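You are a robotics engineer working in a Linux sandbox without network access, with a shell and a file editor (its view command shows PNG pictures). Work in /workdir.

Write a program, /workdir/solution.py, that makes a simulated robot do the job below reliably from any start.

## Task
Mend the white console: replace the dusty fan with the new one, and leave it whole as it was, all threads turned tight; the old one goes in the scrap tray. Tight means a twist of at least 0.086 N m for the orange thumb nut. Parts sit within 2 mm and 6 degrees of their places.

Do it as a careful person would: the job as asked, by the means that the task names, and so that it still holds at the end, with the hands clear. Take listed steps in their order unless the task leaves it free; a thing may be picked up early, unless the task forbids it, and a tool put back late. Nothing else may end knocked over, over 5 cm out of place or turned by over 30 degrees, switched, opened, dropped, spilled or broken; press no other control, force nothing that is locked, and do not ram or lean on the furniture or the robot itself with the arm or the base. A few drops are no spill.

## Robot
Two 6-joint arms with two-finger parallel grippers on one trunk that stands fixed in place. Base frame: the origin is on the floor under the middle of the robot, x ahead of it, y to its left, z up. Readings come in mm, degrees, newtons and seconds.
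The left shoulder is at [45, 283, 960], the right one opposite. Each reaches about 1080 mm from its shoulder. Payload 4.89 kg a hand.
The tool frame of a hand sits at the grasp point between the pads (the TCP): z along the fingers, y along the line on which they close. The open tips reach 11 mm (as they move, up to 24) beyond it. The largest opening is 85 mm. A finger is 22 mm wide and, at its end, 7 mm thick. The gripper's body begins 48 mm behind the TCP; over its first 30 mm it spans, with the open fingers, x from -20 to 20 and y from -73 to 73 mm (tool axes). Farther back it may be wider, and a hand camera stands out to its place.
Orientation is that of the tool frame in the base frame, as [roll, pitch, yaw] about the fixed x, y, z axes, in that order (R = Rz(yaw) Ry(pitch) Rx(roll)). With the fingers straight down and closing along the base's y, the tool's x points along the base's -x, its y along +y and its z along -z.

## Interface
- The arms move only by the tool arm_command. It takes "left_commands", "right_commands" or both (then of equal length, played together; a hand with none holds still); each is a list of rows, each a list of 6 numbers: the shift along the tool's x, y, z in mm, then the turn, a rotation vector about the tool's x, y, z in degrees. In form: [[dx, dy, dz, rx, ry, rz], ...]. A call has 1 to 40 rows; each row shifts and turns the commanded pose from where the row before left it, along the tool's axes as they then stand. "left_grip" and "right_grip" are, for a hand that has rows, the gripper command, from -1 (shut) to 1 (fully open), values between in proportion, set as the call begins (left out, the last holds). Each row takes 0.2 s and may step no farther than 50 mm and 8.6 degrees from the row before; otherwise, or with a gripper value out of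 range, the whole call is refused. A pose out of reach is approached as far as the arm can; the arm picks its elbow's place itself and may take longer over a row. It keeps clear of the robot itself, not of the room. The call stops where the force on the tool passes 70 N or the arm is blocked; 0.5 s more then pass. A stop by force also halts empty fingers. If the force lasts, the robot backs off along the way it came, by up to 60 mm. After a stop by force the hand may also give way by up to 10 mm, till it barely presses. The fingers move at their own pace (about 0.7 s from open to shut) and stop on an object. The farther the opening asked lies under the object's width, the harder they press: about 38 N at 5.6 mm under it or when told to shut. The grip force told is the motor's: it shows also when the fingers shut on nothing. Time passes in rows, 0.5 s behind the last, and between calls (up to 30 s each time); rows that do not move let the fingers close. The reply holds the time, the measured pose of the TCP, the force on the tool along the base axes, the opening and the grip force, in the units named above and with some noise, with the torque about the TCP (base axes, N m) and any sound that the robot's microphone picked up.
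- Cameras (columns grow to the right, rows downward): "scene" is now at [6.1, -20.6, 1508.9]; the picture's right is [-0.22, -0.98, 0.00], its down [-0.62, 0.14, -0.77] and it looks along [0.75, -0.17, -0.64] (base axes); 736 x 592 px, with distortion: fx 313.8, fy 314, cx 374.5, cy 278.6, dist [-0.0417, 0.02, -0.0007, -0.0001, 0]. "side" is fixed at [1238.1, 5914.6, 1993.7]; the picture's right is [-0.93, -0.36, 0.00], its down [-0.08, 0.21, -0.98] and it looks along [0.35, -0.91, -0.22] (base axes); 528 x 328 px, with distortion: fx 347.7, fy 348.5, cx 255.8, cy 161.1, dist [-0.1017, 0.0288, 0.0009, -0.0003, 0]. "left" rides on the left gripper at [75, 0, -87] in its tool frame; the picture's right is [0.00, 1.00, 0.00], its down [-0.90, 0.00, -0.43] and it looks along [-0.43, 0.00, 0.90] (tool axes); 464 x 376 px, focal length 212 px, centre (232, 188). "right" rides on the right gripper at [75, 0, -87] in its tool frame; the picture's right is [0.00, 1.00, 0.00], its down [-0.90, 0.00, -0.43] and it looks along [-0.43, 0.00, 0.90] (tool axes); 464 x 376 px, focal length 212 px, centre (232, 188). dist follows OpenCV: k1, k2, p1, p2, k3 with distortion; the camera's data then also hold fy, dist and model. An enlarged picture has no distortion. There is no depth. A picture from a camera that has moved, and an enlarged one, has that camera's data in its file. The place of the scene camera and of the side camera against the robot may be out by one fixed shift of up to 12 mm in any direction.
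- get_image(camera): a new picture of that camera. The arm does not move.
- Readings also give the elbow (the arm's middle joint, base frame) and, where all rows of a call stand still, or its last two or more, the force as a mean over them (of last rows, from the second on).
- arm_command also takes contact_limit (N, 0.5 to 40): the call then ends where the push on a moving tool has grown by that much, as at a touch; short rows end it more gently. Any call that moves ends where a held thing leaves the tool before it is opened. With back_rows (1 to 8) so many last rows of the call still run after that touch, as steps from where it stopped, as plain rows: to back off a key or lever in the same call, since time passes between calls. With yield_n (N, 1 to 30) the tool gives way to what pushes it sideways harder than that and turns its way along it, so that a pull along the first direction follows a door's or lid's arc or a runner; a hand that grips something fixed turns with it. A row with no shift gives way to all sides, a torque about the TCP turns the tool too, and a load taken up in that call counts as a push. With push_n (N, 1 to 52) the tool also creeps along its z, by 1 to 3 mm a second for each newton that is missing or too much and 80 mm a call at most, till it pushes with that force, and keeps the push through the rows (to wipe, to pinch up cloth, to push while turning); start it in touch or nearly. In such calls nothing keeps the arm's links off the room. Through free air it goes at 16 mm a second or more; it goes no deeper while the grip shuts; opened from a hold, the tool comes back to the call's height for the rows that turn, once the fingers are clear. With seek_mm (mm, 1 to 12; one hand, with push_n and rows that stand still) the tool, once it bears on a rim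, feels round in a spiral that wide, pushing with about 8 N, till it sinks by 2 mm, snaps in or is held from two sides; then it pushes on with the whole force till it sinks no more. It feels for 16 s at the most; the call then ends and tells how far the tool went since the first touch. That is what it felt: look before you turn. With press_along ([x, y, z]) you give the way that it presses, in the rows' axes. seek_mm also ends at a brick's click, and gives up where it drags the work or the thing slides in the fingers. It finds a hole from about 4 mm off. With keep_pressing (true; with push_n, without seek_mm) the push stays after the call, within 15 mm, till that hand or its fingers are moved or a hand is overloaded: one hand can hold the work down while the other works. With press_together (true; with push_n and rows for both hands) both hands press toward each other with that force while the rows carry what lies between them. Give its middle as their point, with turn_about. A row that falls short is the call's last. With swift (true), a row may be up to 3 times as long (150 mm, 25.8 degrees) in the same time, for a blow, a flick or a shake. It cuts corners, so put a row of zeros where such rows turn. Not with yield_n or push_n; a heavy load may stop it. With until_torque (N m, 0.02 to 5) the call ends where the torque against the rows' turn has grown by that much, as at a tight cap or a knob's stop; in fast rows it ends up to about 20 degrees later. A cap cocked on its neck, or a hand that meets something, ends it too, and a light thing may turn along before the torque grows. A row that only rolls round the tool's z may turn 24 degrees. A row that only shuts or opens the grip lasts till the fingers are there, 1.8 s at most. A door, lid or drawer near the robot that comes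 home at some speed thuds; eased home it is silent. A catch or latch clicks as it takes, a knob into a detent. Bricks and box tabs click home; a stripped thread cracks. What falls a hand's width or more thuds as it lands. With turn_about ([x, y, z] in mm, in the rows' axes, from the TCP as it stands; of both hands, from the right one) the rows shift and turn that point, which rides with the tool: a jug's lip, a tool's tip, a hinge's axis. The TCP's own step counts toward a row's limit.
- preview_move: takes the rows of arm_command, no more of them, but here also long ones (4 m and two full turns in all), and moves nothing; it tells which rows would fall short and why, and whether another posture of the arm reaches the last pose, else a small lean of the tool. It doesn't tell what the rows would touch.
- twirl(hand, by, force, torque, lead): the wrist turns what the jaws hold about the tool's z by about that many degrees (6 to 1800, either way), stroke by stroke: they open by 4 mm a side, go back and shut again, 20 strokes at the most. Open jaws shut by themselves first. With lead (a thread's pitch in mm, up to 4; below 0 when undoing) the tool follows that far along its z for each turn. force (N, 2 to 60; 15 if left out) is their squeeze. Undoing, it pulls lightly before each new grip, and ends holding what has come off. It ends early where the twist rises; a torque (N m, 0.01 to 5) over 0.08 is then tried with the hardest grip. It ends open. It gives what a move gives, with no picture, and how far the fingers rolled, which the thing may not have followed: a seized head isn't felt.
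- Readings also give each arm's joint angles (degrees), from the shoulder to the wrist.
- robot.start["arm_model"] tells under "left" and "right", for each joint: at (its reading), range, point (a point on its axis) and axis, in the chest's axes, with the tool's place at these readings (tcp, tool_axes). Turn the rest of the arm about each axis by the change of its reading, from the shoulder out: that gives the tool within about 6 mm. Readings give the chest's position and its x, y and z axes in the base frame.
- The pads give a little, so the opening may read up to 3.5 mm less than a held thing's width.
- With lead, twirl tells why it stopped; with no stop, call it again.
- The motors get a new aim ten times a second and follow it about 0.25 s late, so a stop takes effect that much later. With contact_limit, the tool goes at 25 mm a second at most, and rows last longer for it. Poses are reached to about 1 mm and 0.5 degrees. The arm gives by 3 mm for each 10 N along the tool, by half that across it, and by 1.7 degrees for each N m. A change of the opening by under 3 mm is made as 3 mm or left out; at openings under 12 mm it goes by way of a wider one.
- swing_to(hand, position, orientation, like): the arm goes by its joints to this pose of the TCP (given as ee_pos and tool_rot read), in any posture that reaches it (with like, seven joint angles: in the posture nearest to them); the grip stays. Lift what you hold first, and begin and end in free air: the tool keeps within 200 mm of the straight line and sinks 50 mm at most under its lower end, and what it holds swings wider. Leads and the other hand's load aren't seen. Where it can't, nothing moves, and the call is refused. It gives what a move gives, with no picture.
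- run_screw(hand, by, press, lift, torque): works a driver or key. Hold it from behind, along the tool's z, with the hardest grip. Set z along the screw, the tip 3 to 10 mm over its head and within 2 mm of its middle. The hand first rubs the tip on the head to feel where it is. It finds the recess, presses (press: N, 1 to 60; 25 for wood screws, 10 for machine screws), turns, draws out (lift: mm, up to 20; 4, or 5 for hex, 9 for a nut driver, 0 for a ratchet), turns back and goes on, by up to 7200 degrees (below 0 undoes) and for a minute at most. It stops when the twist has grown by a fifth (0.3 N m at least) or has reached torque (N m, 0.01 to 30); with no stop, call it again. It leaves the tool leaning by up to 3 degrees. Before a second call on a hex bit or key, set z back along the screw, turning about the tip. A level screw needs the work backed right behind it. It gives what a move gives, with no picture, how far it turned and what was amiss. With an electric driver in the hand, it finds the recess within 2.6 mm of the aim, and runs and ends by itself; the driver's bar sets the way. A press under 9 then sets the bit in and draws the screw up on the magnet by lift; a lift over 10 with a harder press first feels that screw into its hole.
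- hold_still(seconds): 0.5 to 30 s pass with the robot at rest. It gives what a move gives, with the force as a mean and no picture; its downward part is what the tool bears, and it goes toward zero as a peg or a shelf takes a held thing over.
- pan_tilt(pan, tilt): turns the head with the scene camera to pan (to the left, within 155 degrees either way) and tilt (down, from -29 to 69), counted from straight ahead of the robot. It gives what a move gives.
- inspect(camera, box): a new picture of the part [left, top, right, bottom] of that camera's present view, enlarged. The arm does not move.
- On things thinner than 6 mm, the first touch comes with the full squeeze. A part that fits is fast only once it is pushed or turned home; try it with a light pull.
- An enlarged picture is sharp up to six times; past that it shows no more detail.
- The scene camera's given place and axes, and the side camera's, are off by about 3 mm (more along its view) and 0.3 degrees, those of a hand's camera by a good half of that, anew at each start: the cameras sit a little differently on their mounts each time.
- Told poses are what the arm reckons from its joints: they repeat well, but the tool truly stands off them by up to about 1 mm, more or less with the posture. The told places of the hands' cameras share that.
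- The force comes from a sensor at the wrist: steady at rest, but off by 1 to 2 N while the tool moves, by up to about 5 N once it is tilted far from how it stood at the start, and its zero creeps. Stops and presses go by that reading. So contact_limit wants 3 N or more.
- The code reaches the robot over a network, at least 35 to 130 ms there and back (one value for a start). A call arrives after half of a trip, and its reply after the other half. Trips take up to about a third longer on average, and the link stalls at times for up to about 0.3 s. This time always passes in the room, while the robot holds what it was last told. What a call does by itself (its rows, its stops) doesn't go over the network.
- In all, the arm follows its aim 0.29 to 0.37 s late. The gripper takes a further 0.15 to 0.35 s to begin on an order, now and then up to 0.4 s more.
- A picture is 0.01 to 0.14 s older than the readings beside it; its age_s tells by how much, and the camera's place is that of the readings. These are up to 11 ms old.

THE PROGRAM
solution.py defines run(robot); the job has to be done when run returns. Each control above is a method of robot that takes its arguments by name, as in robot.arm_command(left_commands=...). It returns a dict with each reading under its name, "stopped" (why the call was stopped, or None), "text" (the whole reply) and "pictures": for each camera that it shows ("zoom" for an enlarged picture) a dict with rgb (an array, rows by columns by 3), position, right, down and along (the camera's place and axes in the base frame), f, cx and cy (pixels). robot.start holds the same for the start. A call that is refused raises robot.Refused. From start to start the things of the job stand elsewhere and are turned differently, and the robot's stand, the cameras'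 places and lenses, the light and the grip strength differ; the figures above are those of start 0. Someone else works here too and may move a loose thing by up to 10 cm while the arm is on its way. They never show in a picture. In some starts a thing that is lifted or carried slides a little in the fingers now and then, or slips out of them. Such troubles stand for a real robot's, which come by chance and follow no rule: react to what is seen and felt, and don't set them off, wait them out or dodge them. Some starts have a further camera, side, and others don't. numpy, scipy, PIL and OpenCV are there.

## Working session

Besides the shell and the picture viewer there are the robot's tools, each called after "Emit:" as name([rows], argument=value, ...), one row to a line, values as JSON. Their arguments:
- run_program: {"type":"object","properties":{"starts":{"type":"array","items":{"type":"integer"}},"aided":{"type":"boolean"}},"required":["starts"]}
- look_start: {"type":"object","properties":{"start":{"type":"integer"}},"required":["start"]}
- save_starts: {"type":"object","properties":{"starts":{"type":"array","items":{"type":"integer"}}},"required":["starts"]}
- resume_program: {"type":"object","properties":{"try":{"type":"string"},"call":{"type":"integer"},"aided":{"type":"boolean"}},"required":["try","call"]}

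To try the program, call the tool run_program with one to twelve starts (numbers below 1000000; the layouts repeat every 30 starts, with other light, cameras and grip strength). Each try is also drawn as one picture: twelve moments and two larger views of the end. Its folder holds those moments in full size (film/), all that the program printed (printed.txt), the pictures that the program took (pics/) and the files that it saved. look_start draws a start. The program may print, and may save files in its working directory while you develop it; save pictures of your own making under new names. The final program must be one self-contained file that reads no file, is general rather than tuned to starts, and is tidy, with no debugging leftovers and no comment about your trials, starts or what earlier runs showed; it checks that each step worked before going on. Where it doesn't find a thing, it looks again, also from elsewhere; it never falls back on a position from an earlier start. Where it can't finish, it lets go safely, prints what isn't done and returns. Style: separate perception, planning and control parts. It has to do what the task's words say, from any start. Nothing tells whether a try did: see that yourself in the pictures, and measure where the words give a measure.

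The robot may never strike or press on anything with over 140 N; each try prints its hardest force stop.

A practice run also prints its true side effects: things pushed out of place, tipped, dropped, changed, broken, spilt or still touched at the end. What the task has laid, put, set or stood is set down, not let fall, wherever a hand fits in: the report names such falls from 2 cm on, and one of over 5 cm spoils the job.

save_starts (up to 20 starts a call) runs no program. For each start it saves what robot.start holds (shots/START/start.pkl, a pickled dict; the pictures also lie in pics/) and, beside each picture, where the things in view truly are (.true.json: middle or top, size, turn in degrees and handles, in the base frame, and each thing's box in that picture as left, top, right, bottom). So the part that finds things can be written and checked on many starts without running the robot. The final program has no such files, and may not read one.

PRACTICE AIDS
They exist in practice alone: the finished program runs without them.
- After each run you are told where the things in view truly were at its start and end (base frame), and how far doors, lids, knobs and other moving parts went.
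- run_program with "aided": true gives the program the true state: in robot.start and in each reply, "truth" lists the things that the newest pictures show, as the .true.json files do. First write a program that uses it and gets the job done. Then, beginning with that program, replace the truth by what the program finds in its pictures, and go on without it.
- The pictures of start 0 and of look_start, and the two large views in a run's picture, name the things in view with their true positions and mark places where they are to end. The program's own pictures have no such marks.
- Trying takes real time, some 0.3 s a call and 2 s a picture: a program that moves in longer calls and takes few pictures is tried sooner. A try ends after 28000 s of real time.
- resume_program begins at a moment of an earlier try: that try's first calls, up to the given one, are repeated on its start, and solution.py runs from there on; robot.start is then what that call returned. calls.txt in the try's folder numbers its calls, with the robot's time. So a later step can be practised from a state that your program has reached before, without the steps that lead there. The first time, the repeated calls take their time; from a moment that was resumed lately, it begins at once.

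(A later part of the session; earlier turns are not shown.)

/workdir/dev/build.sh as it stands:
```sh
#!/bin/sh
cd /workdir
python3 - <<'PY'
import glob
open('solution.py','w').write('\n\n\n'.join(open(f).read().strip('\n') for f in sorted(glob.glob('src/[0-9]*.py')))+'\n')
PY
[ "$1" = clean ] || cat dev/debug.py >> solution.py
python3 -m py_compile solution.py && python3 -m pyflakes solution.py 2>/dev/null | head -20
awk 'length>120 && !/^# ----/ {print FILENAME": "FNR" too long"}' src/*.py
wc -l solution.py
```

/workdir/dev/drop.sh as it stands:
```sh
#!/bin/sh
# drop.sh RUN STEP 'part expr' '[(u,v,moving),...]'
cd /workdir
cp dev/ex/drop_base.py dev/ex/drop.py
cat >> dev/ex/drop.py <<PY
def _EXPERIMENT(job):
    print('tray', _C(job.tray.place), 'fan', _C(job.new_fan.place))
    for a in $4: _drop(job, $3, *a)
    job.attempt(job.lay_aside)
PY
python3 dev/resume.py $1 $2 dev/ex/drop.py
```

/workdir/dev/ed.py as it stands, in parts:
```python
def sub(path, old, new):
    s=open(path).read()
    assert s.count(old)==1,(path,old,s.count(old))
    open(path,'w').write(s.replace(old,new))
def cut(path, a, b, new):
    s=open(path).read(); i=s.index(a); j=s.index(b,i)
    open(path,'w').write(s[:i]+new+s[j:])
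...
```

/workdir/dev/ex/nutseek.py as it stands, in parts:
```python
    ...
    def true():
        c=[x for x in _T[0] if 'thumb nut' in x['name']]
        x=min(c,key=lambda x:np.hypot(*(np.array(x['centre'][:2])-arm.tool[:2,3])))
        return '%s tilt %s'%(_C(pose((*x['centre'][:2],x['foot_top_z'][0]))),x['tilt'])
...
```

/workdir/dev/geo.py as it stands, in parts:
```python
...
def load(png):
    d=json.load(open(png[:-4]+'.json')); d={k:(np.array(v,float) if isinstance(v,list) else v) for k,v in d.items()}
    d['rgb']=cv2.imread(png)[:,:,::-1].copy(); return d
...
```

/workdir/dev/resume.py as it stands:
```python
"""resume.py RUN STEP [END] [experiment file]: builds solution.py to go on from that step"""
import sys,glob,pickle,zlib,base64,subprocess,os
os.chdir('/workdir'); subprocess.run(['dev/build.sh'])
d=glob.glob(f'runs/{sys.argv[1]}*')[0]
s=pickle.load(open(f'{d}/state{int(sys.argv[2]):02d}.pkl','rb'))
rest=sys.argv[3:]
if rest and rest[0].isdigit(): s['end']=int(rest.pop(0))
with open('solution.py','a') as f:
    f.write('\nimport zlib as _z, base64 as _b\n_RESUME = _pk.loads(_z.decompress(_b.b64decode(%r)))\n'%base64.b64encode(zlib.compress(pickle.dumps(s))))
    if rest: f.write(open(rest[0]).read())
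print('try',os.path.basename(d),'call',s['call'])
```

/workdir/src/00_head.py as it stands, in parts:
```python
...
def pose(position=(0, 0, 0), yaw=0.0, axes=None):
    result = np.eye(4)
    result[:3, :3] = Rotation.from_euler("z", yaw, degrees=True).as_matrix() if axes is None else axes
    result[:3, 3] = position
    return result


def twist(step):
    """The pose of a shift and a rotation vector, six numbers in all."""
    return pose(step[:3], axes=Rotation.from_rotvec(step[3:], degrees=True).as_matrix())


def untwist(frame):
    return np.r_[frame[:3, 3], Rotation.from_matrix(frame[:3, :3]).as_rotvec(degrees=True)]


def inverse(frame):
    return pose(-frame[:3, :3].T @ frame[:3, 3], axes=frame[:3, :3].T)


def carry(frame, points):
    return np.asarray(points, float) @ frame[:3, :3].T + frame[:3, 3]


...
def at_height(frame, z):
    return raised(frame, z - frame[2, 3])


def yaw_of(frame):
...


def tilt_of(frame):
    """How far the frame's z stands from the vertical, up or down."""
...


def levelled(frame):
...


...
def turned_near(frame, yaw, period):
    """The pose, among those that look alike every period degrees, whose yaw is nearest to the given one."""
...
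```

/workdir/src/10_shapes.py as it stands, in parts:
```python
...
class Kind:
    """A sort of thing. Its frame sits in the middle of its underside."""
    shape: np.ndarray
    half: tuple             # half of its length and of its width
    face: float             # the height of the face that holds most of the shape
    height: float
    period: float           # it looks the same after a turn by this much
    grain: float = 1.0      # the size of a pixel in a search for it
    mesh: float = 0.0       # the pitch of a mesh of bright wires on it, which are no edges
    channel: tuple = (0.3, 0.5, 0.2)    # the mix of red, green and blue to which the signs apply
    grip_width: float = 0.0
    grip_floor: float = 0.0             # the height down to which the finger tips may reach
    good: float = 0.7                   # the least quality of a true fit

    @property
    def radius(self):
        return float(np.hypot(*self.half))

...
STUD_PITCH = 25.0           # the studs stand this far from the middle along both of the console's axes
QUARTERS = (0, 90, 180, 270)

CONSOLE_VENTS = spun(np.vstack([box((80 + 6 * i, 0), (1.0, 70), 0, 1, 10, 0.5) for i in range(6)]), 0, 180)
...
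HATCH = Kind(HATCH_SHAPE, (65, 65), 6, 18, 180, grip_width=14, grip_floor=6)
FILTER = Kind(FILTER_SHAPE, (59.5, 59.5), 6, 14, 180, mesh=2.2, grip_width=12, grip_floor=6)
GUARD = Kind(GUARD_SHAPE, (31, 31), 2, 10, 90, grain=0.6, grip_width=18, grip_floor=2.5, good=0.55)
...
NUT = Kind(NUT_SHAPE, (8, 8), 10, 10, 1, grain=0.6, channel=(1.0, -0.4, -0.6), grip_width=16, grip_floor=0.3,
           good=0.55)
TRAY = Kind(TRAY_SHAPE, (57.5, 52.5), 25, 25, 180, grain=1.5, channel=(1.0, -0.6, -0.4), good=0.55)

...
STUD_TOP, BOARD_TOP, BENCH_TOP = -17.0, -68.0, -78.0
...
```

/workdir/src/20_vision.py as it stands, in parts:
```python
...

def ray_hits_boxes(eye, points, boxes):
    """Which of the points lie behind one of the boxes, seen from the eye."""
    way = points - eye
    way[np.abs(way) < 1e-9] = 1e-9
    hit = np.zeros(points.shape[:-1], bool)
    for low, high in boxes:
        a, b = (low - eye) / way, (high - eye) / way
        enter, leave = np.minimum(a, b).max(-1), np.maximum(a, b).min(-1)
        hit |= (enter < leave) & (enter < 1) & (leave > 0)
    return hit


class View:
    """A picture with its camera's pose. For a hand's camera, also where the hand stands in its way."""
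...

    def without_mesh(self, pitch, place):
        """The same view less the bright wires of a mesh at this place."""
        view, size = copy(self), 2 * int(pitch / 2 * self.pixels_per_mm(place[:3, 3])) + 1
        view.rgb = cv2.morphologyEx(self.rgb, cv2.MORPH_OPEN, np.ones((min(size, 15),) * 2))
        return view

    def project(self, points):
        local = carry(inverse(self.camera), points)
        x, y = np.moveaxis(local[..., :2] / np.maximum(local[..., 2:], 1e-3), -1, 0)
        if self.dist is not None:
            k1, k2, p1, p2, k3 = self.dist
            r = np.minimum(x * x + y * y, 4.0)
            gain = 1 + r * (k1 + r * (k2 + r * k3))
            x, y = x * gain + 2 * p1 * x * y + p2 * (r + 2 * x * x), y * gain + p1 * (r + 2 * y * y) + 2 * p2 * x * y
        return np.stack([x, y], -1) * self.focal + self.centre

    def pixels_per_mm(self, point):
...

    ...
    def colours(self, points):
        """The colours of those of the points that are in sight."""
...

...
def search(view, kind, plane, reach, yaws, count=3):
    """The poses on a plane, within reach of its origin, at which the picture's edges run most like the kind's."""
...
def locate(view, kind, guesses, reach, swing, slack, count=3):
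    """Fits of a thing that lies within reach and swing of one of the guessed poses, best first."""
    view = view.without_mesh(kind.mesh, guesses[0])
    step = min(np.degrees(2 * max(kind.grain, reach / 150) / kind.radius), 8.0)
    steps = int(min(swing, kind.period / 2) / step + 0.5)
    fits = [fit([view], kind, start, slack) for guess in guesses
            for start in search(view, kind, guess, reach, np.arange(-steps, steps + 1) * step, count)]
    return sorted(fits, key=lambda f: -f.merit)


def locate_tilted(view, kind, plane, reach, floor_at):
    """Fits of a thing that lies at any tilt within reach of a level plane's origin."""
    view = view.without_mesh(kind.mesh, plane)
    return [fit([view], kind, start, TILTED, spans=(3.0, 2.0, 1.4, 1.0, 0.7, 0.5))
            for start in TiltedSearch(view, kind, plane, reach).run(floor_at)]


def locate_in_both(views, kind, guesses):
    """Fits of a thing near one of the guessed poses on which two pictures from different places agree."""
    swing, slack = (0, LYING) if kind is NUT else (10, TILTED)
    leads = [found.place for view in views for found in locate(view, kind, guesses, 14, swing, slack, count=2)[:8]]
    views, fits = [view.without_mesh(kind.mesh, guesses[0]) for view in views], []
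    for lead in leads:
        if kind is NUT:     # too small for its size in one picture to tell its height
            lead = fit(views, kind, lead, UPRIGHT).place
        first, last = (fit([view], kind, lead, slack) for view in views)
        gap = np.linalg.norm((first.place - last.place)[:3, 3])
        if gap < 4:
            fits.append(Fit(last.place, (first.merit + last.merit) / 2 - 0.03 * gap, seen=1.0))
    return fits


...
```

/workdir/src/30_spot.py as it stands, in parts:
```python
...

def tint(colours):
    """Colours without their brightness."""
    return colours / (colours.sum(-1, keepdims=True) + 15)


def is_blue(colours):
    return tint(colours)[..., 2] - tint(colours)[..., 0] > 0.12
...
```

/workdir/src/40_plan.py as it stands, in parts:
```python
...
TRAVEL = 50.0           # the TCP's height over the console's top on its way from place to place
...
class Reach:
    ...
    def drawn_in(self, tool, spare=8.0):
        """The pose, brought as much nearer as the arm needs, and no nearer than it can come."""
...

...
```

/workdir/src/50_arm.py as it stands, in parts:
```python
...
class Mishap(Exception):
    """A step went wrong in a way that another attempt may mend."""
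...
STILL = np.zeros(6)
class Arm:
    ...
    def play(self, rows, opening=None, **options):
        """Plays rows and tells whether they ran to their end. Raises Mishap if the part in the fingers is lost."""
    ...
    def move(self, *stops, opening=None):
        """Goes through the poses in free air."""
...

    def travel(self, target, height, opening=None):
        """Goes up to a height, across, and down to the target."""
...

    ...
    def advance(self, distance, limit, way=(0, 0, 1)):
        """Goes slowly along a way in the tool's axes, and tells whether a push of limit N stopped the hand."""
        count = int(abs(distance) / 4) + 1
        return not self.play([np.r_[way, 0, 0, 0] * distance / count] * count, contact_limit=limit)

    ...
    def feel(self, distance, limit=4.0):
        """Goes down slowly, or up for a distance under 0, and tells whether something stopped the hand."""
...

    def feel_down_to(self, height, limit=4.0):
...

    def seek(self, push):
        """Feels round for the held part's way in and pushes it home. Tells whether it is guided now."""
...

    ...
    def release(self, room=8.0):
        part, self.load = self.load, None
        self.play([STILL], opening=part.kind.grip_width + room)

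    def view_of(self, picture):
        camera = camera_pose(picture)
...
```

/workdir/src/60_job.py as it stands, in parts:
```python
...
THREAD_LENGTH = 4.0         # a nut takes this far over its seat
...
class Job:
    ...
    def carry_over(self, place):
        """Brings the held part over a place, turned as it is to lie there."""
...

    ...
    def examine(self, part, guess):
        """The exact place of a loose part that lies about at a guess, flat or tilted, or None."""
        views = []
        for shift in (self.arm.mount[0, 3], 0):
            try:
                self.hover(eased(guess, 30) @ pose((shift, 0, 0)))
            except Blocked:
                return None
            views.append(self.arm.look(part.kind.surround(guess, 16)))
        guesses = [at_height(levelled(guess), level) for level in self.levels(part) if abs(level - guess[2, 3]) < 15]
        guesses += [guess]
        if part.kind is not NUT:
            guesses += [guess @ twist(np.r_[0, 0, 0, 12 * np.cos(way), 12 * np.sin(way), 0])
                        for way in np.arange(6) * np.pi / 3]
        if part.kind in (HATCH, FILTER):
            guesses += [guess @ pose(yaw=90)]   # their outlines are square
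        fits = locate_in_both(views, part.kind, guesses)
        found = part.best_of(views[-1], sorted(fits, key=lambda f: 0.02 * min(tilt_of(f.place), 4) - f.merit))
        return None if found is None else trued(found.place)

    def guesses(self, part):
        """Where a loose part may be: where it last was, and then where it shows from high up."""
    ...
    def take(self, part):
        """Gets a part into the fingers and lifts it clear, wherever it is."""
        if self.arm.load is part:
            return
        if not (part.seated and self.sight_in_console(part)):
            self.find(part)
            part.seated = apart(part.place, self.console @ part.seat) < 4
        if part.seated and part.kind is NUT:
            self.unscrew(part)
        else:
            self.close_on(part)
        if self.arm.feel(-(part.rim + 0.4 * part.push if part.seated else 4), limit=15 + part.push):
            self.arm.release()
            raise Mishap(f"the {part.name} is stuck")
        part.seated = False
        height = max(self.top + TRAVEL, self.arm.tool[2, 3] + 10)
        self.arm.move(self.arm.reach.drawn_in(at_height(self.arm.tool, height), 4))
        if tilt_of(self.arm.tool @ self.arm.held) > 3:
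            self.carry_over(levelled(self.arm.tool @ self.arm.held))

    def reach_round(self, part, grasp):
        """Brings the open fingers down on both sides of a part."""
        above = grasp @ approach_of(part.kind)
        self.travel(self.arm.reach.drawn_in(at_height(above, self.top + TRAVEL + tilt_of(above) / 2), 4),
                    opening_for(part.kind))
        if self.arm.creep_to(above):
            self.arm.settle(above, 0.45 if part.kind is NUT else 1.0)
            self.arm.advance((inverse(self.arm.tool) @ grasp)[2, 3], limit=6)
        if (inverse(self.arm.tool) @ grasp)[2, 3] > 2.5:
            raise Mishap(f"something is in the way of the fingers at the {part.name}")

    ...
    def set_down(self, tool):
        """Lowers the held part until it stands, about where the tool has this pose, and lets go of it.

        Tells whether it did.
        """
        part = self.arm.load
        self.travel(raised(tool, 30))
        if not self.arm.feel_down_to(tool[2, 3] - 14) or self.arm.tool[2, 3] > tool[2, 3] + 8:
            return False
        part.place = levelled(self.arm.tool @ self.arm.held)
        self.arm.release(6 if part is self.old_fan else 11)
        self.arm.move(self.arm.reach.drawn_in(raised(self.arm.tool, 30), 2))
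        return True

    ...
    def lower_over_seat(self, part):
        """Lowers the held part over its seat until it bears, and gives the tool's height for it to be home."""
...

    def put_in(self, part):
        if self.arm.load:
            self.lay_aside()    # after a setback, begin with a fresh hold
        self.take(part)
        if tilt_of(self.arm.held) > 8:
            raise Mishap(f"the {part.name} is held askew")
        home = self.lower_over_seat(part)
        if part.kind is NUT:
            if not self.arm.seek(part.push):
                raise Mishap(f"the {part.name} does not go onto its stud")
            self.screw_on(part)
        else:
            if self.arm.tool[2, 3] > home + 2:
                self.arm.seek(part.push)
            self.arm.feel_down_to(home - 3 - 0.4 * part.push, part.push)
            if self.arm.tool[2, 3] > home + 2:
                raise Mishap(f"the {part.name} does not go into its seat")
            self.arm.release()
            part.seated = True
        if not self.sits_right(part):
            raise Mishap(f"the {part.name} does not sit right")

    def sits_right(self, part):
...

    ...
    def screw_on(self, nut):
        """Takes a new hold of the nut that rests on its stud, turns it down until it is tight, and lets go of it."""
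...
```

```bash
cd /workdir && cat > /tmp/e2.py <<'EOF'
exec(open('dev/ed.py').read())
# tray by tint
sub(S, '''    mesh: float = 0.0       # the pitch of a mesh of bright wires on it, which are no edges
''', '')
sub(S, '''180, mesh=2.2, grip_width=12''', '''180, grip_width=12''')
sub(S, '''grain=1.5, channel=(1.0, -0.6, -0.4), good=0.55)''', '''grain=1.5)''')
sub(S, '''QUARTERS = (0, 90, 180, 270)
''', '''MESH_PITCH = 2.2            # of the dust filter's wires
QUARTERS = (0, 90, 180, 270)
''')
cut(V, '''    def without_mesh(self, pitch, place):''', '''    def project(self, points):''', '''    def suited_to(self, kind, place):
        """The same view less what would pass for edges of a thing at this place: a mesh, or shades of red."""
        view = copy(self)
        if kind is FILTER:
            size = 2 * int(MESH_PITCH / 2 * self.pixels_per_mm(place[:3, 3])) + 1
            view.rgb = cv2.morphologyEx(self.rgb, cv2.MORPH_OPEN, np.ones((min(size, 15),) * 2))
        if kind is TRAY:
            view.rgb = 200 * np.clip((tint(self.rgb)[..., [0, 0, 0]] - 0.35) / 0.1, 0, 1)
        return view

''')
sub(V, '''view = view.without_mesh(kind.mesh, guesses[0])
    step''', '''view = view.suited_to(kind, guesses[0])
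    step''')
sub(V, '''view.without_mesh(kind.mesh, plane)''', '''view.suited_to(kind, plane)''')
sub(V, '''[view.without_mesh(kind.mesh, guesses[0]) for view in views]''', '''[view.suited_to(kind, guesses[0]) for view in views]''')
t='''def tint(colours):
    """Colours without their brightness."""
    return colours / (colours.sum(-1, keepdims=True) + 15)


'''
sub(T, t, '')
sub(V, '''def ray_hits_boxes(''', t+'''def ray_hits_boxes(''')
sub(J, '''        if part.kind in (HATCH, FILTER):
            guesses += [guess @ pose(yaw=90)]   # their outlines are square
''', '''        if part.kind.period == 180:
            guesses += [guess @ pose(yaw=90)]   # the outline is square, or nearly
''')
EOF
python3 /tmp/e2.py; grep -n "without_mesh" -r src dev/*.py; sed -n 1,30p dev/ed.py
cat > dev/t5.py <<'EOF'
exec(open('dev/tv.py').read())
import re
for d in sorted(glob.glob('runs/032_*')):
    run=d.split('/')[1]
    tr=re.search(r'TRUE scrap tray \[(.*?)\] y(\S+)',open(d+'/log.txt').read())
    xyz=np.array(tr.group(1).split(),float); true=pose(xyz,float(tr.group(2)))
    F=[]
    f=open(d+'/fits.pkl','rb')
    while True:
        try: F.append(pickle.load(f))
        except EOFError: break
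    out=[]
    for n,name,gs,a,k,res,scr in F:
        if name!='TRAY': continue
        dd=pickle.load(open(f'{d}/v{n:03d}.pkl','rb')); v=View.__new__(View); v.__dict__.update(dd); v.rgb=dd['rgb'].astype(np.float32); v.screens=scr
        if len(out)>=3: break
        if out: gs=[true@pose((3,-2,0),2),true@pose((3,-2,-10),2),true@pose((3,-2,0),92),true@pose((3,-2,-10),92)]
        fs=locate(v,TRAY,gs,*a,**k)
        e=untwist(inverse(true)@turned_near(fs[0].place,yaw_of(true),180))
        bad=[f.merit for f in fs if np.abs(untwist(inverse(true)@turned_near(f.place,yaw_of(true),180))).max()>6]
        out.append('%s q%.2f bad%.2f'%(np.round(e,1),fs[0].merit,max(bad,default=0)))
    print(run,*out,sep=' | ')
EOF
python3 dev/t5.py
```

```text
def sub(path, old, new):
    s=open(path).read()
    assert s.count(old)==1,(path,old,s.count(old))
    open(path,'w').write(s.replace(old,new))
def cut(path, a, b, new):
    s=open(path).read(); i=s.index(a); j=s.index(b,i)
    open(path,'w').write(s[:i]+new+s[j:])
H='src/00_head.py'; S='src/10_shapes.py'; V='src/20_vision.py'; T='src/30_spot.py'; P='src/40_plan.py'; A='src/50_arm.py'; J='src/60_job.py'
032_start0 | [ 1.9 -2.3  3.2 -1.   0.3  0.2] q1.00 bad0.50 | [ 1.1 -0.  -1.4  0.2 -0.4 -0.1] q0.98 bad0.68 | [ 1.  -0.9 -1.8 -0.3  2.8  0.1] q0.95 bad0.72
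032_start1 | [-0.6 -1.4  2.3  0.  -0.1  0. ] q1.00 bad0.50 | [-0.3 -0.2 -0.8 -0.1  0.1  0. ] q1.00 bad0.49 | [ -5.7   0.  -17.7  -0.3  -0.6 -90. ] q0.96 bad0.96
032_start11 | [ 0.1 -2.   3.3 -0.6  0.7  0.3] q1.00 bad0.50 | [ 0.2 -0.2 -0.6 -0.6  0.3  0.1] q1.00 bad0.65 | [ -5.    2.5 -17.6  -0.5  -0.3 -89.9] q0.98 bad0.98
032_start12 | [972.5  70.7 822.1  -0.9   1.4 -44.3] q0.99 bad0.99 | [-10. -16.   0.   0.   0.  -9.] q0.00 bad0.00 | [-10. -16.   0.   0.   0.  -9.] q0.00 bad0.00
032_start17 | [ 0.3 -2.6  3.6 -0.8  0.3  0.3] q0.99 bad0.50 | [ 0.7  0.1 -0.7 -0.  -0.   0.2] q0.96 bad0.70 | [ -5.3   0.3 -18.1  -0.1  -0.4 -89.8] q0.96 bad0.96
032_start18 | [ 732.4 -409.9  820.7   -0.3    0.9  -89.9] q1.00 bad1.00 | [-10. -16.   0.   0.   0.  -9.] q0.00 bad0.00 | [-10. -16.   0.   0.   0.  -9.] q0.00 bad0.00
032_start21 | [ 730.9 -363.9  820.6   -0.2    0.2  -89.9] q0.96 bad0.96 | [-10. -16.   0.   0.   0.  -9.] q0.00 bad0.00 | [-10. -16.   0.   0.   0.  -9.] q0.00 bad0.00
032_start22 | [-312.6  681.4  819.7   -1.1    1.   -89.7] q0.97 bad0.97 | [-10. -16.   0.   0.   0.  -9.] q0.00 bad0.00 | [-10. -16.   0.   0.   0.  -9.] q0.00 bad0.00
032_start26 | [ 0.5 -1.  -1.2 -0.2 -0.1 -0.2] q1.00 bad0.76 | [ 0.3 -1.9 -0.8  0.2  0.  -0.2] q0.99 bad0.73 | [ 1.3 -2.  -0.9 -0.3 -0.2 -0.1] q0.98 bad0.60
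032_start5 | [-0.4 -3.4  4.2 -1.1  1.1  0.5] q0.98 bad0.50 | [-0.3 -0.2 -0.5  0.3  0.2  0.1] q0.96 bad0.69 | [-2.6 -0.5 -0.4 -0.4  0.   0.1] q0.96 bad0.71
032_start7 | [ 0.9 -1.   0.8  0.7  0.5  0.1] q1.00 bad0.49 | [ 0.9  0.1 -0.7 -0.8 -0.  -0.1] q1.00 bad0.72 | [-1.2 -0.2 -0.7 -0.7 -0.3 -0.2] q0.98 bad0.76
032_start8 | [-0.4  0.3  1.8 -1.  -0.1  0.2] q0.96 bad0.59 | [ 0.4 -0.7 -0.6 -0.  -0.   0.2] q0.99 bad0.72 | [ 1.9 -0.2 -0.9  0.4 -0.   0.2] q0.96 bad0.71
```

```bash
cd /workdir && cat > dev/t5.py <<'EOF'
exec(open('dev/tv.py').read())
def LV(d,n):
    dd=pickle.load(open(f'{d}/v{n:03d}.pkl','rb')); v=View.__new__(View); v.__dict__.update(dd); v.rgb=dd['rgb'].astype(np.float32); return v
def LF(d):
    F=[]; f=open(d+'/fits.pkl','rb')
    while True:
        try: F.append(pickle.load(f))
        except EOFError: return F
if __name__=='__main__':
  for d in sorted(glob.glob('runs/032_*')):
    F=[f for f in LF(d) if f[1]=='TRAY']
    out=[]
    for a,b in zip(F,F[1:]):
        if b[0]!=a[0]+1 or a[3][0]!=14 or len(out)>=2: continue
        vs=[LV(d,a[0]),LV(d,b[0])]
        for v,f in zip(vs,(a,b)): v.screens=f[6]
        x=[x for x in vs[1].truth if x['name']=='scrap tray'][0]
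        true=pose((*x['centre'][:2],x['foot_top_z'][0]),x['yaw'])
        for turn in (0,90):
            g=true@pose((3,-2,-4),2+turn)
            gs=[at_height(g,true[2,3]+k) for k in (0,-10)]+[g]+[g@twist(np.r_[0,0,0,12*np.cos(w),12*np.sin(w),0]) for w in np.arange(6)*np.pi/3]+[g@pose(yaw=90)]
            fs=sorted(locate_in_both(vs,TRAY,gs),key=lambda f:0.02*min(tilt_of(f.place),4)-f.merit)
            e=untwist(inverse(true)@turned_near(fs[0].place,yaw_of(true),180))
            bad=[f.merit for f in fs if np.abs(untwist(inverse(true)@turned_near(f.place,yaw_of(true),180))).max()>6]
            out.append('%s q%.2f bad%.2f'%(np.round(e,1),fs[0].merit,max(bad,default=0)))
    print(d,*out,sep=' | ')
EOF
python3 dev/t5.py
```

```text
runs/032_start0 | [ 0.7 -0.2 -1.5 -0.4 -0.7  0.2] q0.90 bad0.00 | [ 0.7 -0.2 -1.5 -0.4 -0.7  0.2] q0.90 bad0.54
runs/032_start1 | [-1.6  0.8 -0.7 -0.5 -0.   0. ] q0.92 bad0.80 | [ 0.4  0.8 -0.7 -0.2  0.   0. ] q0.77 bad0.59
runs/032_start11 | [-1.4  0.5 -1.   0.2  0.3  0.2] q0.94 bad0.00 | [-1.4  0.5 -1.   0.2  0.3  0.2] q0.94 bad0.79
runs/032_start12 | [-1.5 -0.  -0.2 -0.5 -0.1  0.2] q0.89 bad0.00 | [-1.5 -0.  -0.2 -0.5 -0.1  0.2] q0.89 bad0.71
runs/032_start17 | [-2.   0.2 -0.8 -0.5 -0.1  0.2] q0.82 bad0.54 | [-2.   0.2 -0.8 -0.5 -0.1  0.2] q0.82 bad0.80
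runs/032_start18 | [-1.4 -0.3 -1.2  0.3 -0.1 -0.2] q0.82 bad0.00 | [-1.4 -0.3 -1.2  0.3 -0.1 -0.2] q0.82 bad0.58
runs/032_start21 | [-1.5  0.2 -0.4  0.4 -0.   0.1] q0.91 bad0.00 | [-1.5  0.2 -0.4  0.4 -0.   0.1] q0.91 bad0.79
runs/032_start22 | [ 2.2  0.1 -0.3  0.3 -0.2  0.4] q0.82 bad0.79 | [ 2.2  0.1 -0.3  0.3 -0.2  0.4] q0.82 bad0.78
runs/032_start26 | [ 1.3 -2.  -0.9 -0.3 -0.2 -0.1] q0.83 bad0.00 | [ 1.3 -2.  -0.9 -0.4 -0.2 -0.1] q0.83 bad0.59
runs/032_start5 | [-2.6 -0.5 -0.4 -0.4  0.   0.1] q0.82 bad0.00 | [-2.6 -0.5 -0.4 -0.4  0.   0.1] q0.82 bad0.70
runs/032_start7 | [-1.2 -0.2 -0.7 -0.7 -0.3 -0.2] q0.93 bad0.00 | [-1.2 -0.2 -0.7 -0.7 -0.3 -0.2] q0.93 bad0.70
runs/032_start8 | [ 1.9 -0.2 -0.9  0.3 -0.   0.2] q0.92 bad0.00 | [ 1.9 -0.2 -0.9  0.4 -0.   0.2] q0.92 bad0.58
```

```bash
cd /workdir && cat > /tmp/e3.py <<'EOF'
exec(open('dev/ed.py').read())
sub(J, '''        fits = locate_in_both(views, part.kind, guesses)
''', '''        fits = [found for found in locate_in_both(views, part.kind, guesses)
                if carry(found.place, part.kind.corners)[:, 2].min() > self.top + BENCH_TOP - 5]
''')
# guarded lift
cut(J, '''        if self.arm.feel(-(part.rim + 0.4 * part.push if part.seated else 4), limit=15 + part.push):''', '''    def reach_round(''', '''        self.lift(part.rim + 0.4 * part.push if part.seated else 4)
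        if tilt_of(self.arm.tool @ self.arm.held) > 3:
            self.carry_over(levelled(self.arm.tool @ self.arm.held))

    def lift(self, depth):
        """Draws the held part gently out of what it sits in, and then up to the height for travel."""
        part = self.arm.load
        if self.arm.feel(-depth, limit=4 + 1.5 * part.push):
            self.arm.release()
            raise Mishap(f"the {part.name} is stuck")
        part.seated = False
        height = max(self.top + TRAVEL, self.arm.tool[2, 3] + 10)
        self.arm.move(self.arm.reach.drawn_in(at_height(self.arm.tool, height), 4))

''')
cut(J, '''        home = self.lower_over_seat(part)
''', '''        if not self.sits_right(part):
            raise Mishap(f"the {part.name} does not sit right")''', '''        if not self.push_in(part, self.lower_over_seat(part)):
            self.lift(part.rim + 0.4 * part.push)
            raise Mishap(f"the {part.name} does not go into its place")
        if part.kind is NUT:
            self.screw_on(part)
        else:
            self.arm.release()
            part.seated = True
''')
sub(J, '''    def put_in(self, part):
''', '''    def push_in(self, part, home):
        """Gets the part that bears on its seat home, or a nut onto its stud, and tells whether it did."""
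        if part.kind is NUT:
            return self.arm.seek(part.push) or self.arm.tool[2, 3] < home + THREAD_LENGTH + 1.5
        if self.arm.tool[2, 3] > home + 2:
            self.arm.seek(part.push)
        self.arm.feel_down_to(home - 3 - 0.4 * part.push, part.push)
        return self.arm.tool[2, 3] < home + 2

    def put_in(self, part):
''')
sub(A, '''        part, self.load = self.load, None
        self.play([STILL], opening=part.kind.grip_width + room)
''', '''        part, self.load = self.load, None
        part.place = self.tool @ self.held
        self.play([STILL], opening=part.kind.grip_width + room)
''')
sub(J, '''        part.place = levelled(self.arm.tool @ self.arm.held)
        self.arm.release(6 if part is self.old_fan else 11)
''', '''        self.arm.release(6 if part is self.old_fan else 11)
        part.place = levelled(part.place)
''')
sub(A, '''        count = int(abs(distance) / 4) + 1
''', '''        count = int(abs(distance) / 2.5) + 1
''')
EOF
python3 /tmp/e3.py && dev/build.sh; for s in 7 8 11; do echo == $s; cat runs/032_start$s/log.txt | grep -A45 "slipped" | sed -e "s/ right joints allow[^]]*\]//; s/ left joints allow[^]]*\]//" | grep -v "view [0-9]" | head -36| cut -c1-190; done
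```

```text
1648 solution.py
== 7
!! lower_over_seat Mishap the dust filter slipped out of the fingers
!! put_in Mishap the dust filter slipped out of the fingers
put_in dust filter t673 #374
take dust filter t673 #374
find dust filter t673 #374
  #375 t674  n3 {'t_grip': 1.0} [ -0.36  -2.1  159.11] y-0.08 t0.15 j65 F [-0.4, 0.1, 0.2] Tz 0.0 w 85.1 0.2 
    fit v50 FILTER [-62.73   9.57   1.44] y-0.40 t0.15 vs guess [-24.84  13.55  79.34  -0.09  -0.15  -0.4 ] q [0.99, 0.76, 0.68, 0.63] seen 0.77 2.8s
examine dust filter t674 #376
  #377 t680  n3 {'t_grip': 1.0} [11.37  9.63 50.48] y-0.08 t0.18 j65 F [-0.7, -0.2, 0.9] Tz 0.03 w 85.1 0.1 
  #379 t681  n2 {'t_grip': 1.0} [-62.1    9.13  50.02] y-0.58 t0.05 j70 F [-0.1, 0.1, 0.6] Tz 0.01 w 85.1 0.0 
    fit v51 FILTER [-62.56   9.21   0.63] y-0.47 t0.25 vs guess [ 0.17 -0.36  6.53 -0.12  0.07 -0.07] q [0.95, 0.9, 0.86, 0.86] seen 0.59 0.6s
    fit v52 FILTER [-63.26   9.06   0.94] y-0.44 t0.13 vs guess [-0.53 -0.51  6.83 -0.07 -0.06 -0.04] q [0.99, 0.99, 0.99, 0.99] seen 0.73 0.6s
close_on dust filter t681 #380
  #381 t684  n1 {'t_grip': -0.46} [-63.73   9.34  50.12] y-0.58 t0.12 j70 F [0.0, 0.1, 0.1] Tz 0.01 w 23.2 0.0 
  #382 t686  n2 {'_limit': 6} [-62.32   9.33  44.52] y-0.58 t0.12 j70 F [-0.3, -0.2, 0.5] Tz 0.04 w 23.2 0.1 
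  #383 t687  n4 {'_limit': 6} [-62.35   9.61  31.92] y-0.58 t0.19 j70 F [-0.1, 0.1, 0.6] Tz 0.02 w 23.2 0.0 
  #384 t688  n1 {'t_grip': -0.68} [-62.35   9.61  31.92] y-0.58 t0.19 j70 F [-0.1, 0.1, 0.4] Tz 0.03 w 13.2 0.0 
  #385 t690  n1 {'t_grip': -1.0} [-62.35   9.61  31.92] y-0.58 t0.19 j70 F [-0.5, -0.1, 2.4] Tz 0.04 w 12.0 39.8 
      TRUE dust filter [-63.68   9.43   0.52] y-0.88 t0.12 tilt 0 {}
    held [-0.86  0.    0.39  0.   -0.    0.  ]
  #386 t691  n2 {'_limit': 25.0} [-62.41   9.54  35.42] y-0.58 t0.12 j70 F [-0.2, 0.4, -0.2] Tz 0.01 w 12.0 40.5 
      TRUE dust filter [-63.67   9.44   4.52] y-0.88 t0.12 tilt 0 {}
  #387 t692  n1 {} [-62.38   9.55  51.02] y-0.58 t0.12 j70 F [-0.2, -0.2, 0.1] Tz -0.01 w 12.0 39.7 
      TRUE dust filter [-63.64   9.45  19.52] y-0.88 t0.12 tilt 0 {}
lower_over_seat dust filter t692 #387
  #388 t693  n2 {} [ 0.5   0.28 48.91] y0.42 t0.26 j64 F [-0.6, 0.2, 0.0] Tz 0.02 w 12.0 39.6 
      TRUE dust filter [-0.69  0.39 17.41] y0.12 t0.12 tilt 0 {}
      TRUE dust filter [ 0.01 -0.32 17.41] y0.12 t0.12 tilt 0 {}
measure_held  t693 #389
    fit v53 FILTER [-0.13  0.05 17.58] y0.44 t0.18 vs guess [ 0.04 -0.12 -0.58  0.02 -0.15 -0.02] q [0.87, 0.87, 0.87, 0.87] seen 0.51 0.5s
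    held [-0.82 -0.11 -0.19 -0.   -0.14 -0.02]
    fit v53 CONSOLE [ 0.06 -0.15  0.  ] y-0.01 t0.04 vs guess [ 0.06 -0.15  0.   -0.    0.04 -0.01] q [1.0] seen 0.50 0.0s
  #390 t694  n1 {} [ 1.24 -0.15 34.21] y-0.07 t0.23 j65 F [-0.1, -0.2, 0.1] Tz 0.04 w 12.0 39.7 
      TRUE dust filter [ 0.64 -0.89  2.41] y0.13 t0.08 tilt 0 {}
  #391 t695  n3 {} [ 1.24  0.13 33.91] y-0.07 t0.23 j65 F [-0.6, 0.1, 0.4] Tz 0.01 w 12.0 39.7 
      TRUE dust filter [-0.07 -0.18  2.41] y0.13 t0.08 tilt 0 {}
== 8
!! lower_over_seat Mishap the guard slipped out of the fingers
!! put_in Mishap the guard slipped out of the fingers
put_in guard t386 #204
take guard t386 #204
find guard t386 #204
  #205 t387  n3 {'t_grip': 1.0} [ -0.37  -0.25 160.5 ] y-0.26 t0.24 j58 F [-0.1, 0.1, 0.7] Tz 0.01 w 84.7 0.3 
      TRUE fan guard [  5.4   -3.88 -27.  ] y11.14 t0.06 tilt 0 {}
    fit v36 GUARD [  4.73  -3.97 -25.71] y11.49 t0.53 vs guess [43.32 -3.77 52.29  0.37 -0.43 11.49] q [0.76, 0.75, 0.65, 0.63] seen 1.00 1.2s
examine guard t387 #206
  #207 t393  n3 {'t_grip': 1.0} [79.24 11.29 49.3 ] y11.64 t0.37 j42 F [0.2, -0.3, 0.0] Tz 0.03 w 85.0 0.1 
  #209 t394  n2 {'t_grip': 1.0} [ 5.1  -5.08 50.01] y11.54 t0.40 j46 F [0.2, -0.6, 0.0] Tz 0.03 w 85.0 0.0 
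    fit v37 GUARD [  5.58  -4.12 -26.43] y11.49 t0.20 vs guess [ 0.74 -0.31  0.57  0.04  0.2  -0.02] q [0.86, 0.86, 0.86, 0.86] seen 1.00 0.5s
    fit v38 GUARD [  5.67  -4.01 -26.56] y11.51 t0.06 vs guess [ 0.85 -0.23  0.44  0.07 -0.06 -0.01] q [0.88, 0.88, 0.87, 0.87] seen 1.00 0.5s
close_on guard t394 #210
  #211 t397  n1 {'t_grip': -0.32} [ 5.52 -2.96 50.2 ] y11.64 t0.39 j45 F [0.0, -0.1, -0.1] Tz 0.03 w 29.0 0.1 
  #212 t400  n10 {'_limit': 6} [ 5.39 -4.13 12.4 ] y11.64 t0.26 j45 F [0.0, -0.5, 0.5] Tz 0.04 w 29.0 0.0 
  #213 t401  n3 {'_limit': 6} [ 5.46 -4.07  0.2 ] y11.64 t0.26 j45 F [0.1, -0.1, 0.3] Tz 0.03 w 29.0 0.1 
  #214 t402  n1 {'t_grip': -0.54} [ 5.46 -4.07  0.2 ] y11.64 t0.26 j45 F [0.2, -0.3, 0.3] Tz 0.04 w 19.2 0.1 
  #215 t404  n1 {'t_grip': -1.0} [ 5.46 -4.07  0.3 ] y11.64 t0.26 j46 F [0.1, -0.3, 0.5] Tz 0.04 w 17.5 41.7 
    held [ 0.22  0.    0.84  0.    0.   -0.  ]
  #216 t405  n2 {'_limit': 25.0} [ 5.53 -4.13  5.  ] y11.64 t0.16 j46 F [0.1, 0.0, -0.2] Tz 0.0 w 17.5 42.1 
      TRUE fan guard [  5.4   -3.88 -22.  ] y11.14 t0.06 tilt 0 {}
  #217 t406  n1 {} [ 5.6  -4.02 49.7 ] y11.64 t0.16 j45 F [0.1, -0.3, -0.1] Tz 0.01 w 17.5 41.4 
      TRUE fan guard [ 5.39 -3.84 22.  ] y11.14 t0.06 tilt 0 {}
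lower_over_seat guard t406 #217
  #218 t407  n2 {} [-0.57  0.56 50.2 ] y-0.26 t0.25 j58 F [0.2, -0.2, -0.2] Tz 0.04 w 17.5 41.9 
      TRUE fan guard [-0.28  0.39 23.  ] y0.14 t0.06 tilt 0 {}
measure_held  t407 #219
    fit v40 GUARD [-0.26  0.33 22.35] y-0.43 t1.45 vs guess [-0.17  0.34 -0.76  0.08  1.43 -0.17] q [0.82, 0.8, 0.77, 0.76] seen 0.55 0.5s
    held [ 0.05  0.34  0.08  0.08  1.43 -0.17]
    fit v39 CONSOLE [ 0.07 -0.05 -0.01] y0.03 t0.00 vs guess [ 0.07 -0.05 -0.01  0.    0.    0.03] q [1.0] seen 0.64 0.0s
  #221 t409  n1 {} [-0.98 -0.63 18.41] y0.31 t1.51 j58 F [0.5, -0.1, 0.4] Tz 0.04 w 17.5 41.9 
      TRUE fan guard [ 0.37 -0.3  -9.99] y0.11 t0.06 tilt 2 {}
  #222 t410  n3 {} [-0.7  -0.62 18.31] y-0.09 t1.53 j58 F [0.1, 0.0, -0.2] Tz 0.03 w 17.5 42.0 
  #223 t412  n6 {'_limit': 4.0} [-0.55 -0.78  0.31] y0.01 t1.52 j58 F [0.1, 0.0, 0.5] Tz 0.04 w 17.5 41.5 stopped in row 6 touch
  #224 t413  n2 {'_limit': 10.0} [-0.55 -0.78  0.31] y0.01 t1.52 j58 F [0.5, 0.1, 1.0] Tz 0.05 w 17.5 42.2 stopped in row 2 touch
== 11
!! take Mishap the new fan slipped out of the fingers
!! put_in Mishap the new fan slipped out of the fingers
put_in new fan t332 #174
take new fan t332 #174
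find new fan t332 #174
  #175 t334  n4 {'t_grip': 1.0} [-191.45  -86.34  160.19] y-0.02 t0.12 j83 F [-0.1, -0.2, -0.3] Tz -0.02 w 84.7 0.0 
    fit v29 FAN [-216.39   86.71  -67.52] y-0.07 t1.99 vs guess [ 11.07 173.11  10.6    1.89  -0.64  -0.06] q [0.7, 0.7, 0.69, 0.69] seen 0.85 1.2s
examine new fan t334 #176
  #177 t340  n4 {'t_grip': 1.0} [-124.65  -53.19   49.41] y28.28 t0.08 j50 F [-0.4, -0.1, -0.1] Tz 0.01 w 84.7 0.0 
  #179 t341  n2 {'t_grip': 1.0} [-191.26  -88.05   49.89] y27.68 t0.45 j56 F [-0.2, -0.2, -0.1] Tz 0.01 w 84.7 0.0 
    fit v30 FAN [-191.05  -88.59  -67.74] y27.97 t0.33 vs guess [-0.14 -0.34 10.34 -0.   -0.31 -0.09] q [0.97, 0.97, 0.97, 0.97] seen 0.71 0.4s
    fit v31 FAN [-190.98  -88.22  -68.1 ] y27.97 t0.07 vs guess [ 0.1  -0.04  9.98 -0.04  0.05 -0.1 ] q [0.98, 0.98, 0.98, 0.98] seen 0.78 0.4s
close_on new fan t341 #180
  #181 t344  n1 {'t_grip': 0.67} [-191.48  -87.98   49.79] y28.28 t0.25 j55 F [-0.2, 0.0, 0.1] Tz 0.01 w 70.7 0.0 
  #182 t349  n20 {'_limit': 6} [-191.36  -87.49  -30.11] y27.78 t0.20 j56 F [-0.3, -0.6, 0.1] Tz 0.02 w 70.7 0.1 
  #183 t350  n4 {'_limit': 6} [-191.22  -87.64  -45.21] y27.78 t0.20 j56 F [-0.1, -0.3, 0.4] Tz 0.02 w 70.7 0.1 
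  #184 t352  n1 {'t_grip': 0.45} [-191.22  -87.64  -45.21] y27.78 t0.20 j56 F [0.2, 0.1, 0.2] Tz 0.02 w 61.9 0.1 
  #185 t354  n1 {'t_grip': -1.0} [-191.22  -87.64  -44.91] y27.78 t0.11 j56 F [-0.2, -0.1, 0.6] Tz 0.01 w 60.0 44.5 
      TRUE new fan [-191.21  -87.5   -67.91] y27.88 t0.03 tilt 0 {}
    held [-0.03  0.   -0.39 -0.   -0.1   0.  ]
  #186 t355  n2 {'_limit': 25.0} [-191.5   -87.64  -41.41] y27.78 t0.20 j56 F [-0.1, -0.3, -0.5] Tz 0.0 w 60.0 45.0 
      TRUE new fan [-191.21  -87.5   -64.91] y27.88 t0.03 tilt 0 {}
  #187 t356  n2 {} [-191.97  -88.33   49.69] y27.78 t0.20 j56 F [0.3, -0.2, -0.9] Tz -0.02 w 60.0 44.5 
      TRUE new fan [-191.96  -88.19   27.09] y27.88 t0.03 tilt 0 {}
lower_over_seat new fan t356 #187
  #188 t358  n5 {} [-0.16  0.08 51.37] y-0.02 t0.16 j71 F [-0.2, -0.7, -0.4] Tz 0.0 w 60.0 43.9 
      TRUE new fan [-0.15 -0.2  28.17] y-0.12 t0.03 tilt 0 {}
measure_held  t358 #189
    fit v33 FAN [-0.06  0.18 28.35] y0.05 t0.20 vs guess [-0.03  0.04 -0.1  -0.02  0.06  0.05] q [0.78, 0.78, 0.78, 0.78] seen 0.74 0.3s
    held [-0.06  0.04 -0.49 -0.02 -0.04  0.05]
    fit v32 CONSOLE [ 0.   -0.02  0.03] y0.03 t0.00 vs guess [ 0.   -0.02  0.03 -0.   -0.    0.03] q [1.0] seen 0.82 0.0s
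  #191 t359  n1 {} [-0.08  0.17 14.34] y-0.04 t0.03 j71 F [-0.3, -0.2, -0.2] Tz 0.03 w 60.0 44.4 
      TRUE new fan [-0.14 -0.19 -8.86] y-0.14 t0.03 tilt 0 {}
  #192 t362  n10 {'_limit': 4.0} [  0.15   0.38 -18.86] y-0.04 t0.03 j71 F [-0.1, 0.0, 1.4] Tz 0.01 w 60.0 44.5 stopped in row 10 touch
      TRUE new fan [ -0.83   0.52 -41.86] y-0.14 t0.03 tilt 0 {}
  #193 t364  n2 {'_limit': 10.0} [  0.08   0.45 -18.86] y-0.04 t0.08 j71 F [-0.7, -0.5, 1.4] Tz 0.0 w 60.0 44.9 stopped in row 2 touch
```

```bash
cd /workdir && grep STEP runs/032_start17/log.txt | tr '\n' ';'; dev/drop.sh 032_start17 10 'job.nuts[1]' '[(-200,0,0),(-200,-20,1),(-90,0,0),(-90,20,1),(-20,0,0),(-40,10,1),(0,4,0),(-62,0,0),(-54,10,0),(-124,0,0),(-127,0,1),(22,22,0)]'
```

```text
STEP 0 call 0;STEP 1 call 14;STEP 2 call 20;STEP 3 call 36;STEP 4 call 52;STEP 5 call 88;STEP 6 call 121;STEP 7 call 138;STEP 8 call 167;STEP 9 call 191;STEP 10 call 213;STEP 11 call 272;STEP 12 call 339;STEP 13 call 359;STEP 14 call 379;1648 solution.py
try 032_start17 call 213
```

Emit:
resume_program(try="032_start17", call=213, aided=true)

```text
start 17: the program ran to its end; ended at 677 s after 222 calls; force stops 0; side effects: none; picture: runs/033_start17/film.png
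truly, at the start (base frame, mm): new fan middle [496.0, 0.0, 756.0], turned 138.0 degrees; fan hatch middle [711.0, -39.0, 821.0], turned -45.0 degrees; scrap top [626.0, 180.0, 754.0], turned -45.0 degrees; scrap tray middle [626.0, 180.0, 762.0], turned -45.0 degrees; yellow small plug middle [534.0, 323.0, 749.0], turned 135.0 degrees; blue flat plug middle [512.0, 355.0, 749.0], turned 135.0 degrees; white console middle [711.0, -39.0, 784.0], turned -45.0 degrees; purple small plug middle [478.0, 375.0, 749.0], turned 135.0 degrees; red flat plug middle [457.0, 408.0, 749.0], turned 135.0 degrees; green small plug middle [423.0, 428.0, 749.0], turned 135.0 degrees; yellow lead middle [633.0, 423.0, 747.0]; console work board middle [732.0, -18.0, 749.0], turned -45.0 degrees; blue lead middle [614.0, 457.0, 747.0]
truly, at the end (base frame, mm): new fan middle [711.0, -39.0, 783.0], turned -135.0 degrees; fan guard middle [711.0, -39.0, 796.0], turned -45.0 degrees; dust filter middle [404.0, 260.0, 747.0], turned -45.0 degrees; orange thumb nut middle [501.0, 101.0, 755.0], turned -93.0 degrees; orange thumb nut middle [744.0, -4.0, 777.0], turned -115.0 degrees; fan hatch middle [867.0, -244.0, 759.0], turned -45.0 degrees; dusty fan middle [624.0, 182.0, 761.0], turned -45.0 degrees; scrap top [626.0, 180.0, 754.0], turned -45.0 degrees; white console middle [711.0, -39.0, 784.0], turned -45.0 degrees; console work board middle [732.0, -18.0, 749.0], turned -45.0 degrees; scrap tray middle [626.0, 180.0, 762.0], turned -45.0 degrees; console leaflet middle [919.0, 295.0, 873.0], turned -40.0 degrees; green lead middle [523.0, 528.0, 747.0]
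tray [-214.75   95.94  -68.87] y-0.01 t0.05 fan [ -0.23  -0.08 -41.9 ] y-0.13 t0.10
DROP second nut -200 0 0 -> [-200.24   -0.06  -67.89] y-14.23 t0.05 tilt 0
    back in 24s, 15 calls, views 3-6 True [-0.14  0.    0.12 -0.    0.    0.  ] [-200.18    0.     23.11] y-16.23 t0.05 tilt 0
DROP second nut -200 -20 1 -> [-247.81  -48.66  -67.82] y-48.23 t0.05 tilt 0
    back in 23s, 16 calls, views 7-10 True [-0.09  0.    0.11  0.    0.1  -0.  ] [-265.32  -19.53   26.17] y-69.23 t0.05 tilt 1
DROP second nut -90 0 0 -> [-89.18  -1.17   0.05] y-26.23 t0.05 tilt 0
    back in 15s, 13 calls, views 11-14 True [-0.07  0.    0.05  0.    0.2  -0.  ] [-89.17  -1.16  25.05] y-29.23 t0.05 tilt 0
DROP second nut -90 20 1 -> [-181.06   20.37  -67.91] y8.77 t0.05 tilt 0
Setback: something is in the way of the fingers at the second nut.
    back in 37s, 22 calls, views 15-20 True [-0.15  0.    0.15 -0.    0.    0.  ] [-180.3    19.72   24.09] y9.77 t0.05 tilt 3
DROP second nut -20 0 0 -> [-19.91  -2.89 -24.99] y-62.23 t0.05 tilt 0
    back in 16s, 13 calls, views 21-24 True [ 0.34  0.    0.61  0.   -0.    0.  ] [-19.88  -2.86  25.01] y-56.23 t0.05 tilt 0
DROP second nut -40 10 1 -> [-145.04   11.03  -67.93] y-85.23 t0.05 tilt 0
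    back in 19s, 13 calls, views 25-28 True [ 0.48  0.   -0.24 -0.   -0.1   0.  ] [-145.69   10.39   24.08] y-83.23 t0.05 tilt 1
DROP second nut 0 4 0 -> [ -1.33  47.93 -46.04] y-70.23 t0.05 tilt 0
Stopped: the second nut is not to be seen. Not done: experiment.
time 676.6 calls 435 views 67
```

```bash
cd /workdir && grep -H "slip" runs/*/printed.txt | sort | uniq -c | cut -c1-150; ls runs | wc -l; ls runs | tr '\n' ' '
```

```text
      1 runs/017_start1/printed.txt:Trying again: the guard slipped out of the fingers.
      1 runs/017_start1/printed.txt:Trying again: the hatch slipped out of the fingers.
      1 runs/020_start0/printed.txt:Setback: the dust filter slipped out of the fingers.
      1 runs/020_start1/printed.txt:Setback: the dust filter slipped out of the fingers.
      1 runs/020_start1/printed.txt:Setback: the guard slipped out of the fingers.
      1 runs/020_start10/printed.txt:Setback: the dust filter slipped out of the fingers.
      1 runs/020_start10/printed.txt:Setback: the hatch slipped out of the fingers.
      1 runs/020_start7/printed.txt:Setback: the dust filter slipped out of the fingers.
      1 runs/032_start11/printed.txt:Setback: the new fan slipped out of the fingers.
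      1 runs/032_start7/printed.txt:Setback: the dust filter slipped out of the fingers.
      1 runs/032_start8/printed.txt:Setback: the guard slipped out of the fingers.
48
003_start21 004_start0 005_start0 006_start0 007_start0 008_start0 009_start0 010_start0 011_start12 011_start18 012_start18 013_start0 014_start0 015_start0 016_start0 017_start1 018_start3 019_start3 020_start0 020_start1 020_start10 020_start13 020_start5 020_start7 021_start10 022_start10 023_start13 024_start13 025_start13 026_start13 027_start13 028_start13 029_start13 030_start13 031_start13 032_start0 032_start1 032_start11 032_start12 032_start17 032_start18 032_start21 032_start22 032_start26 032_start5 032_start7 032_start8 033_start17 
```

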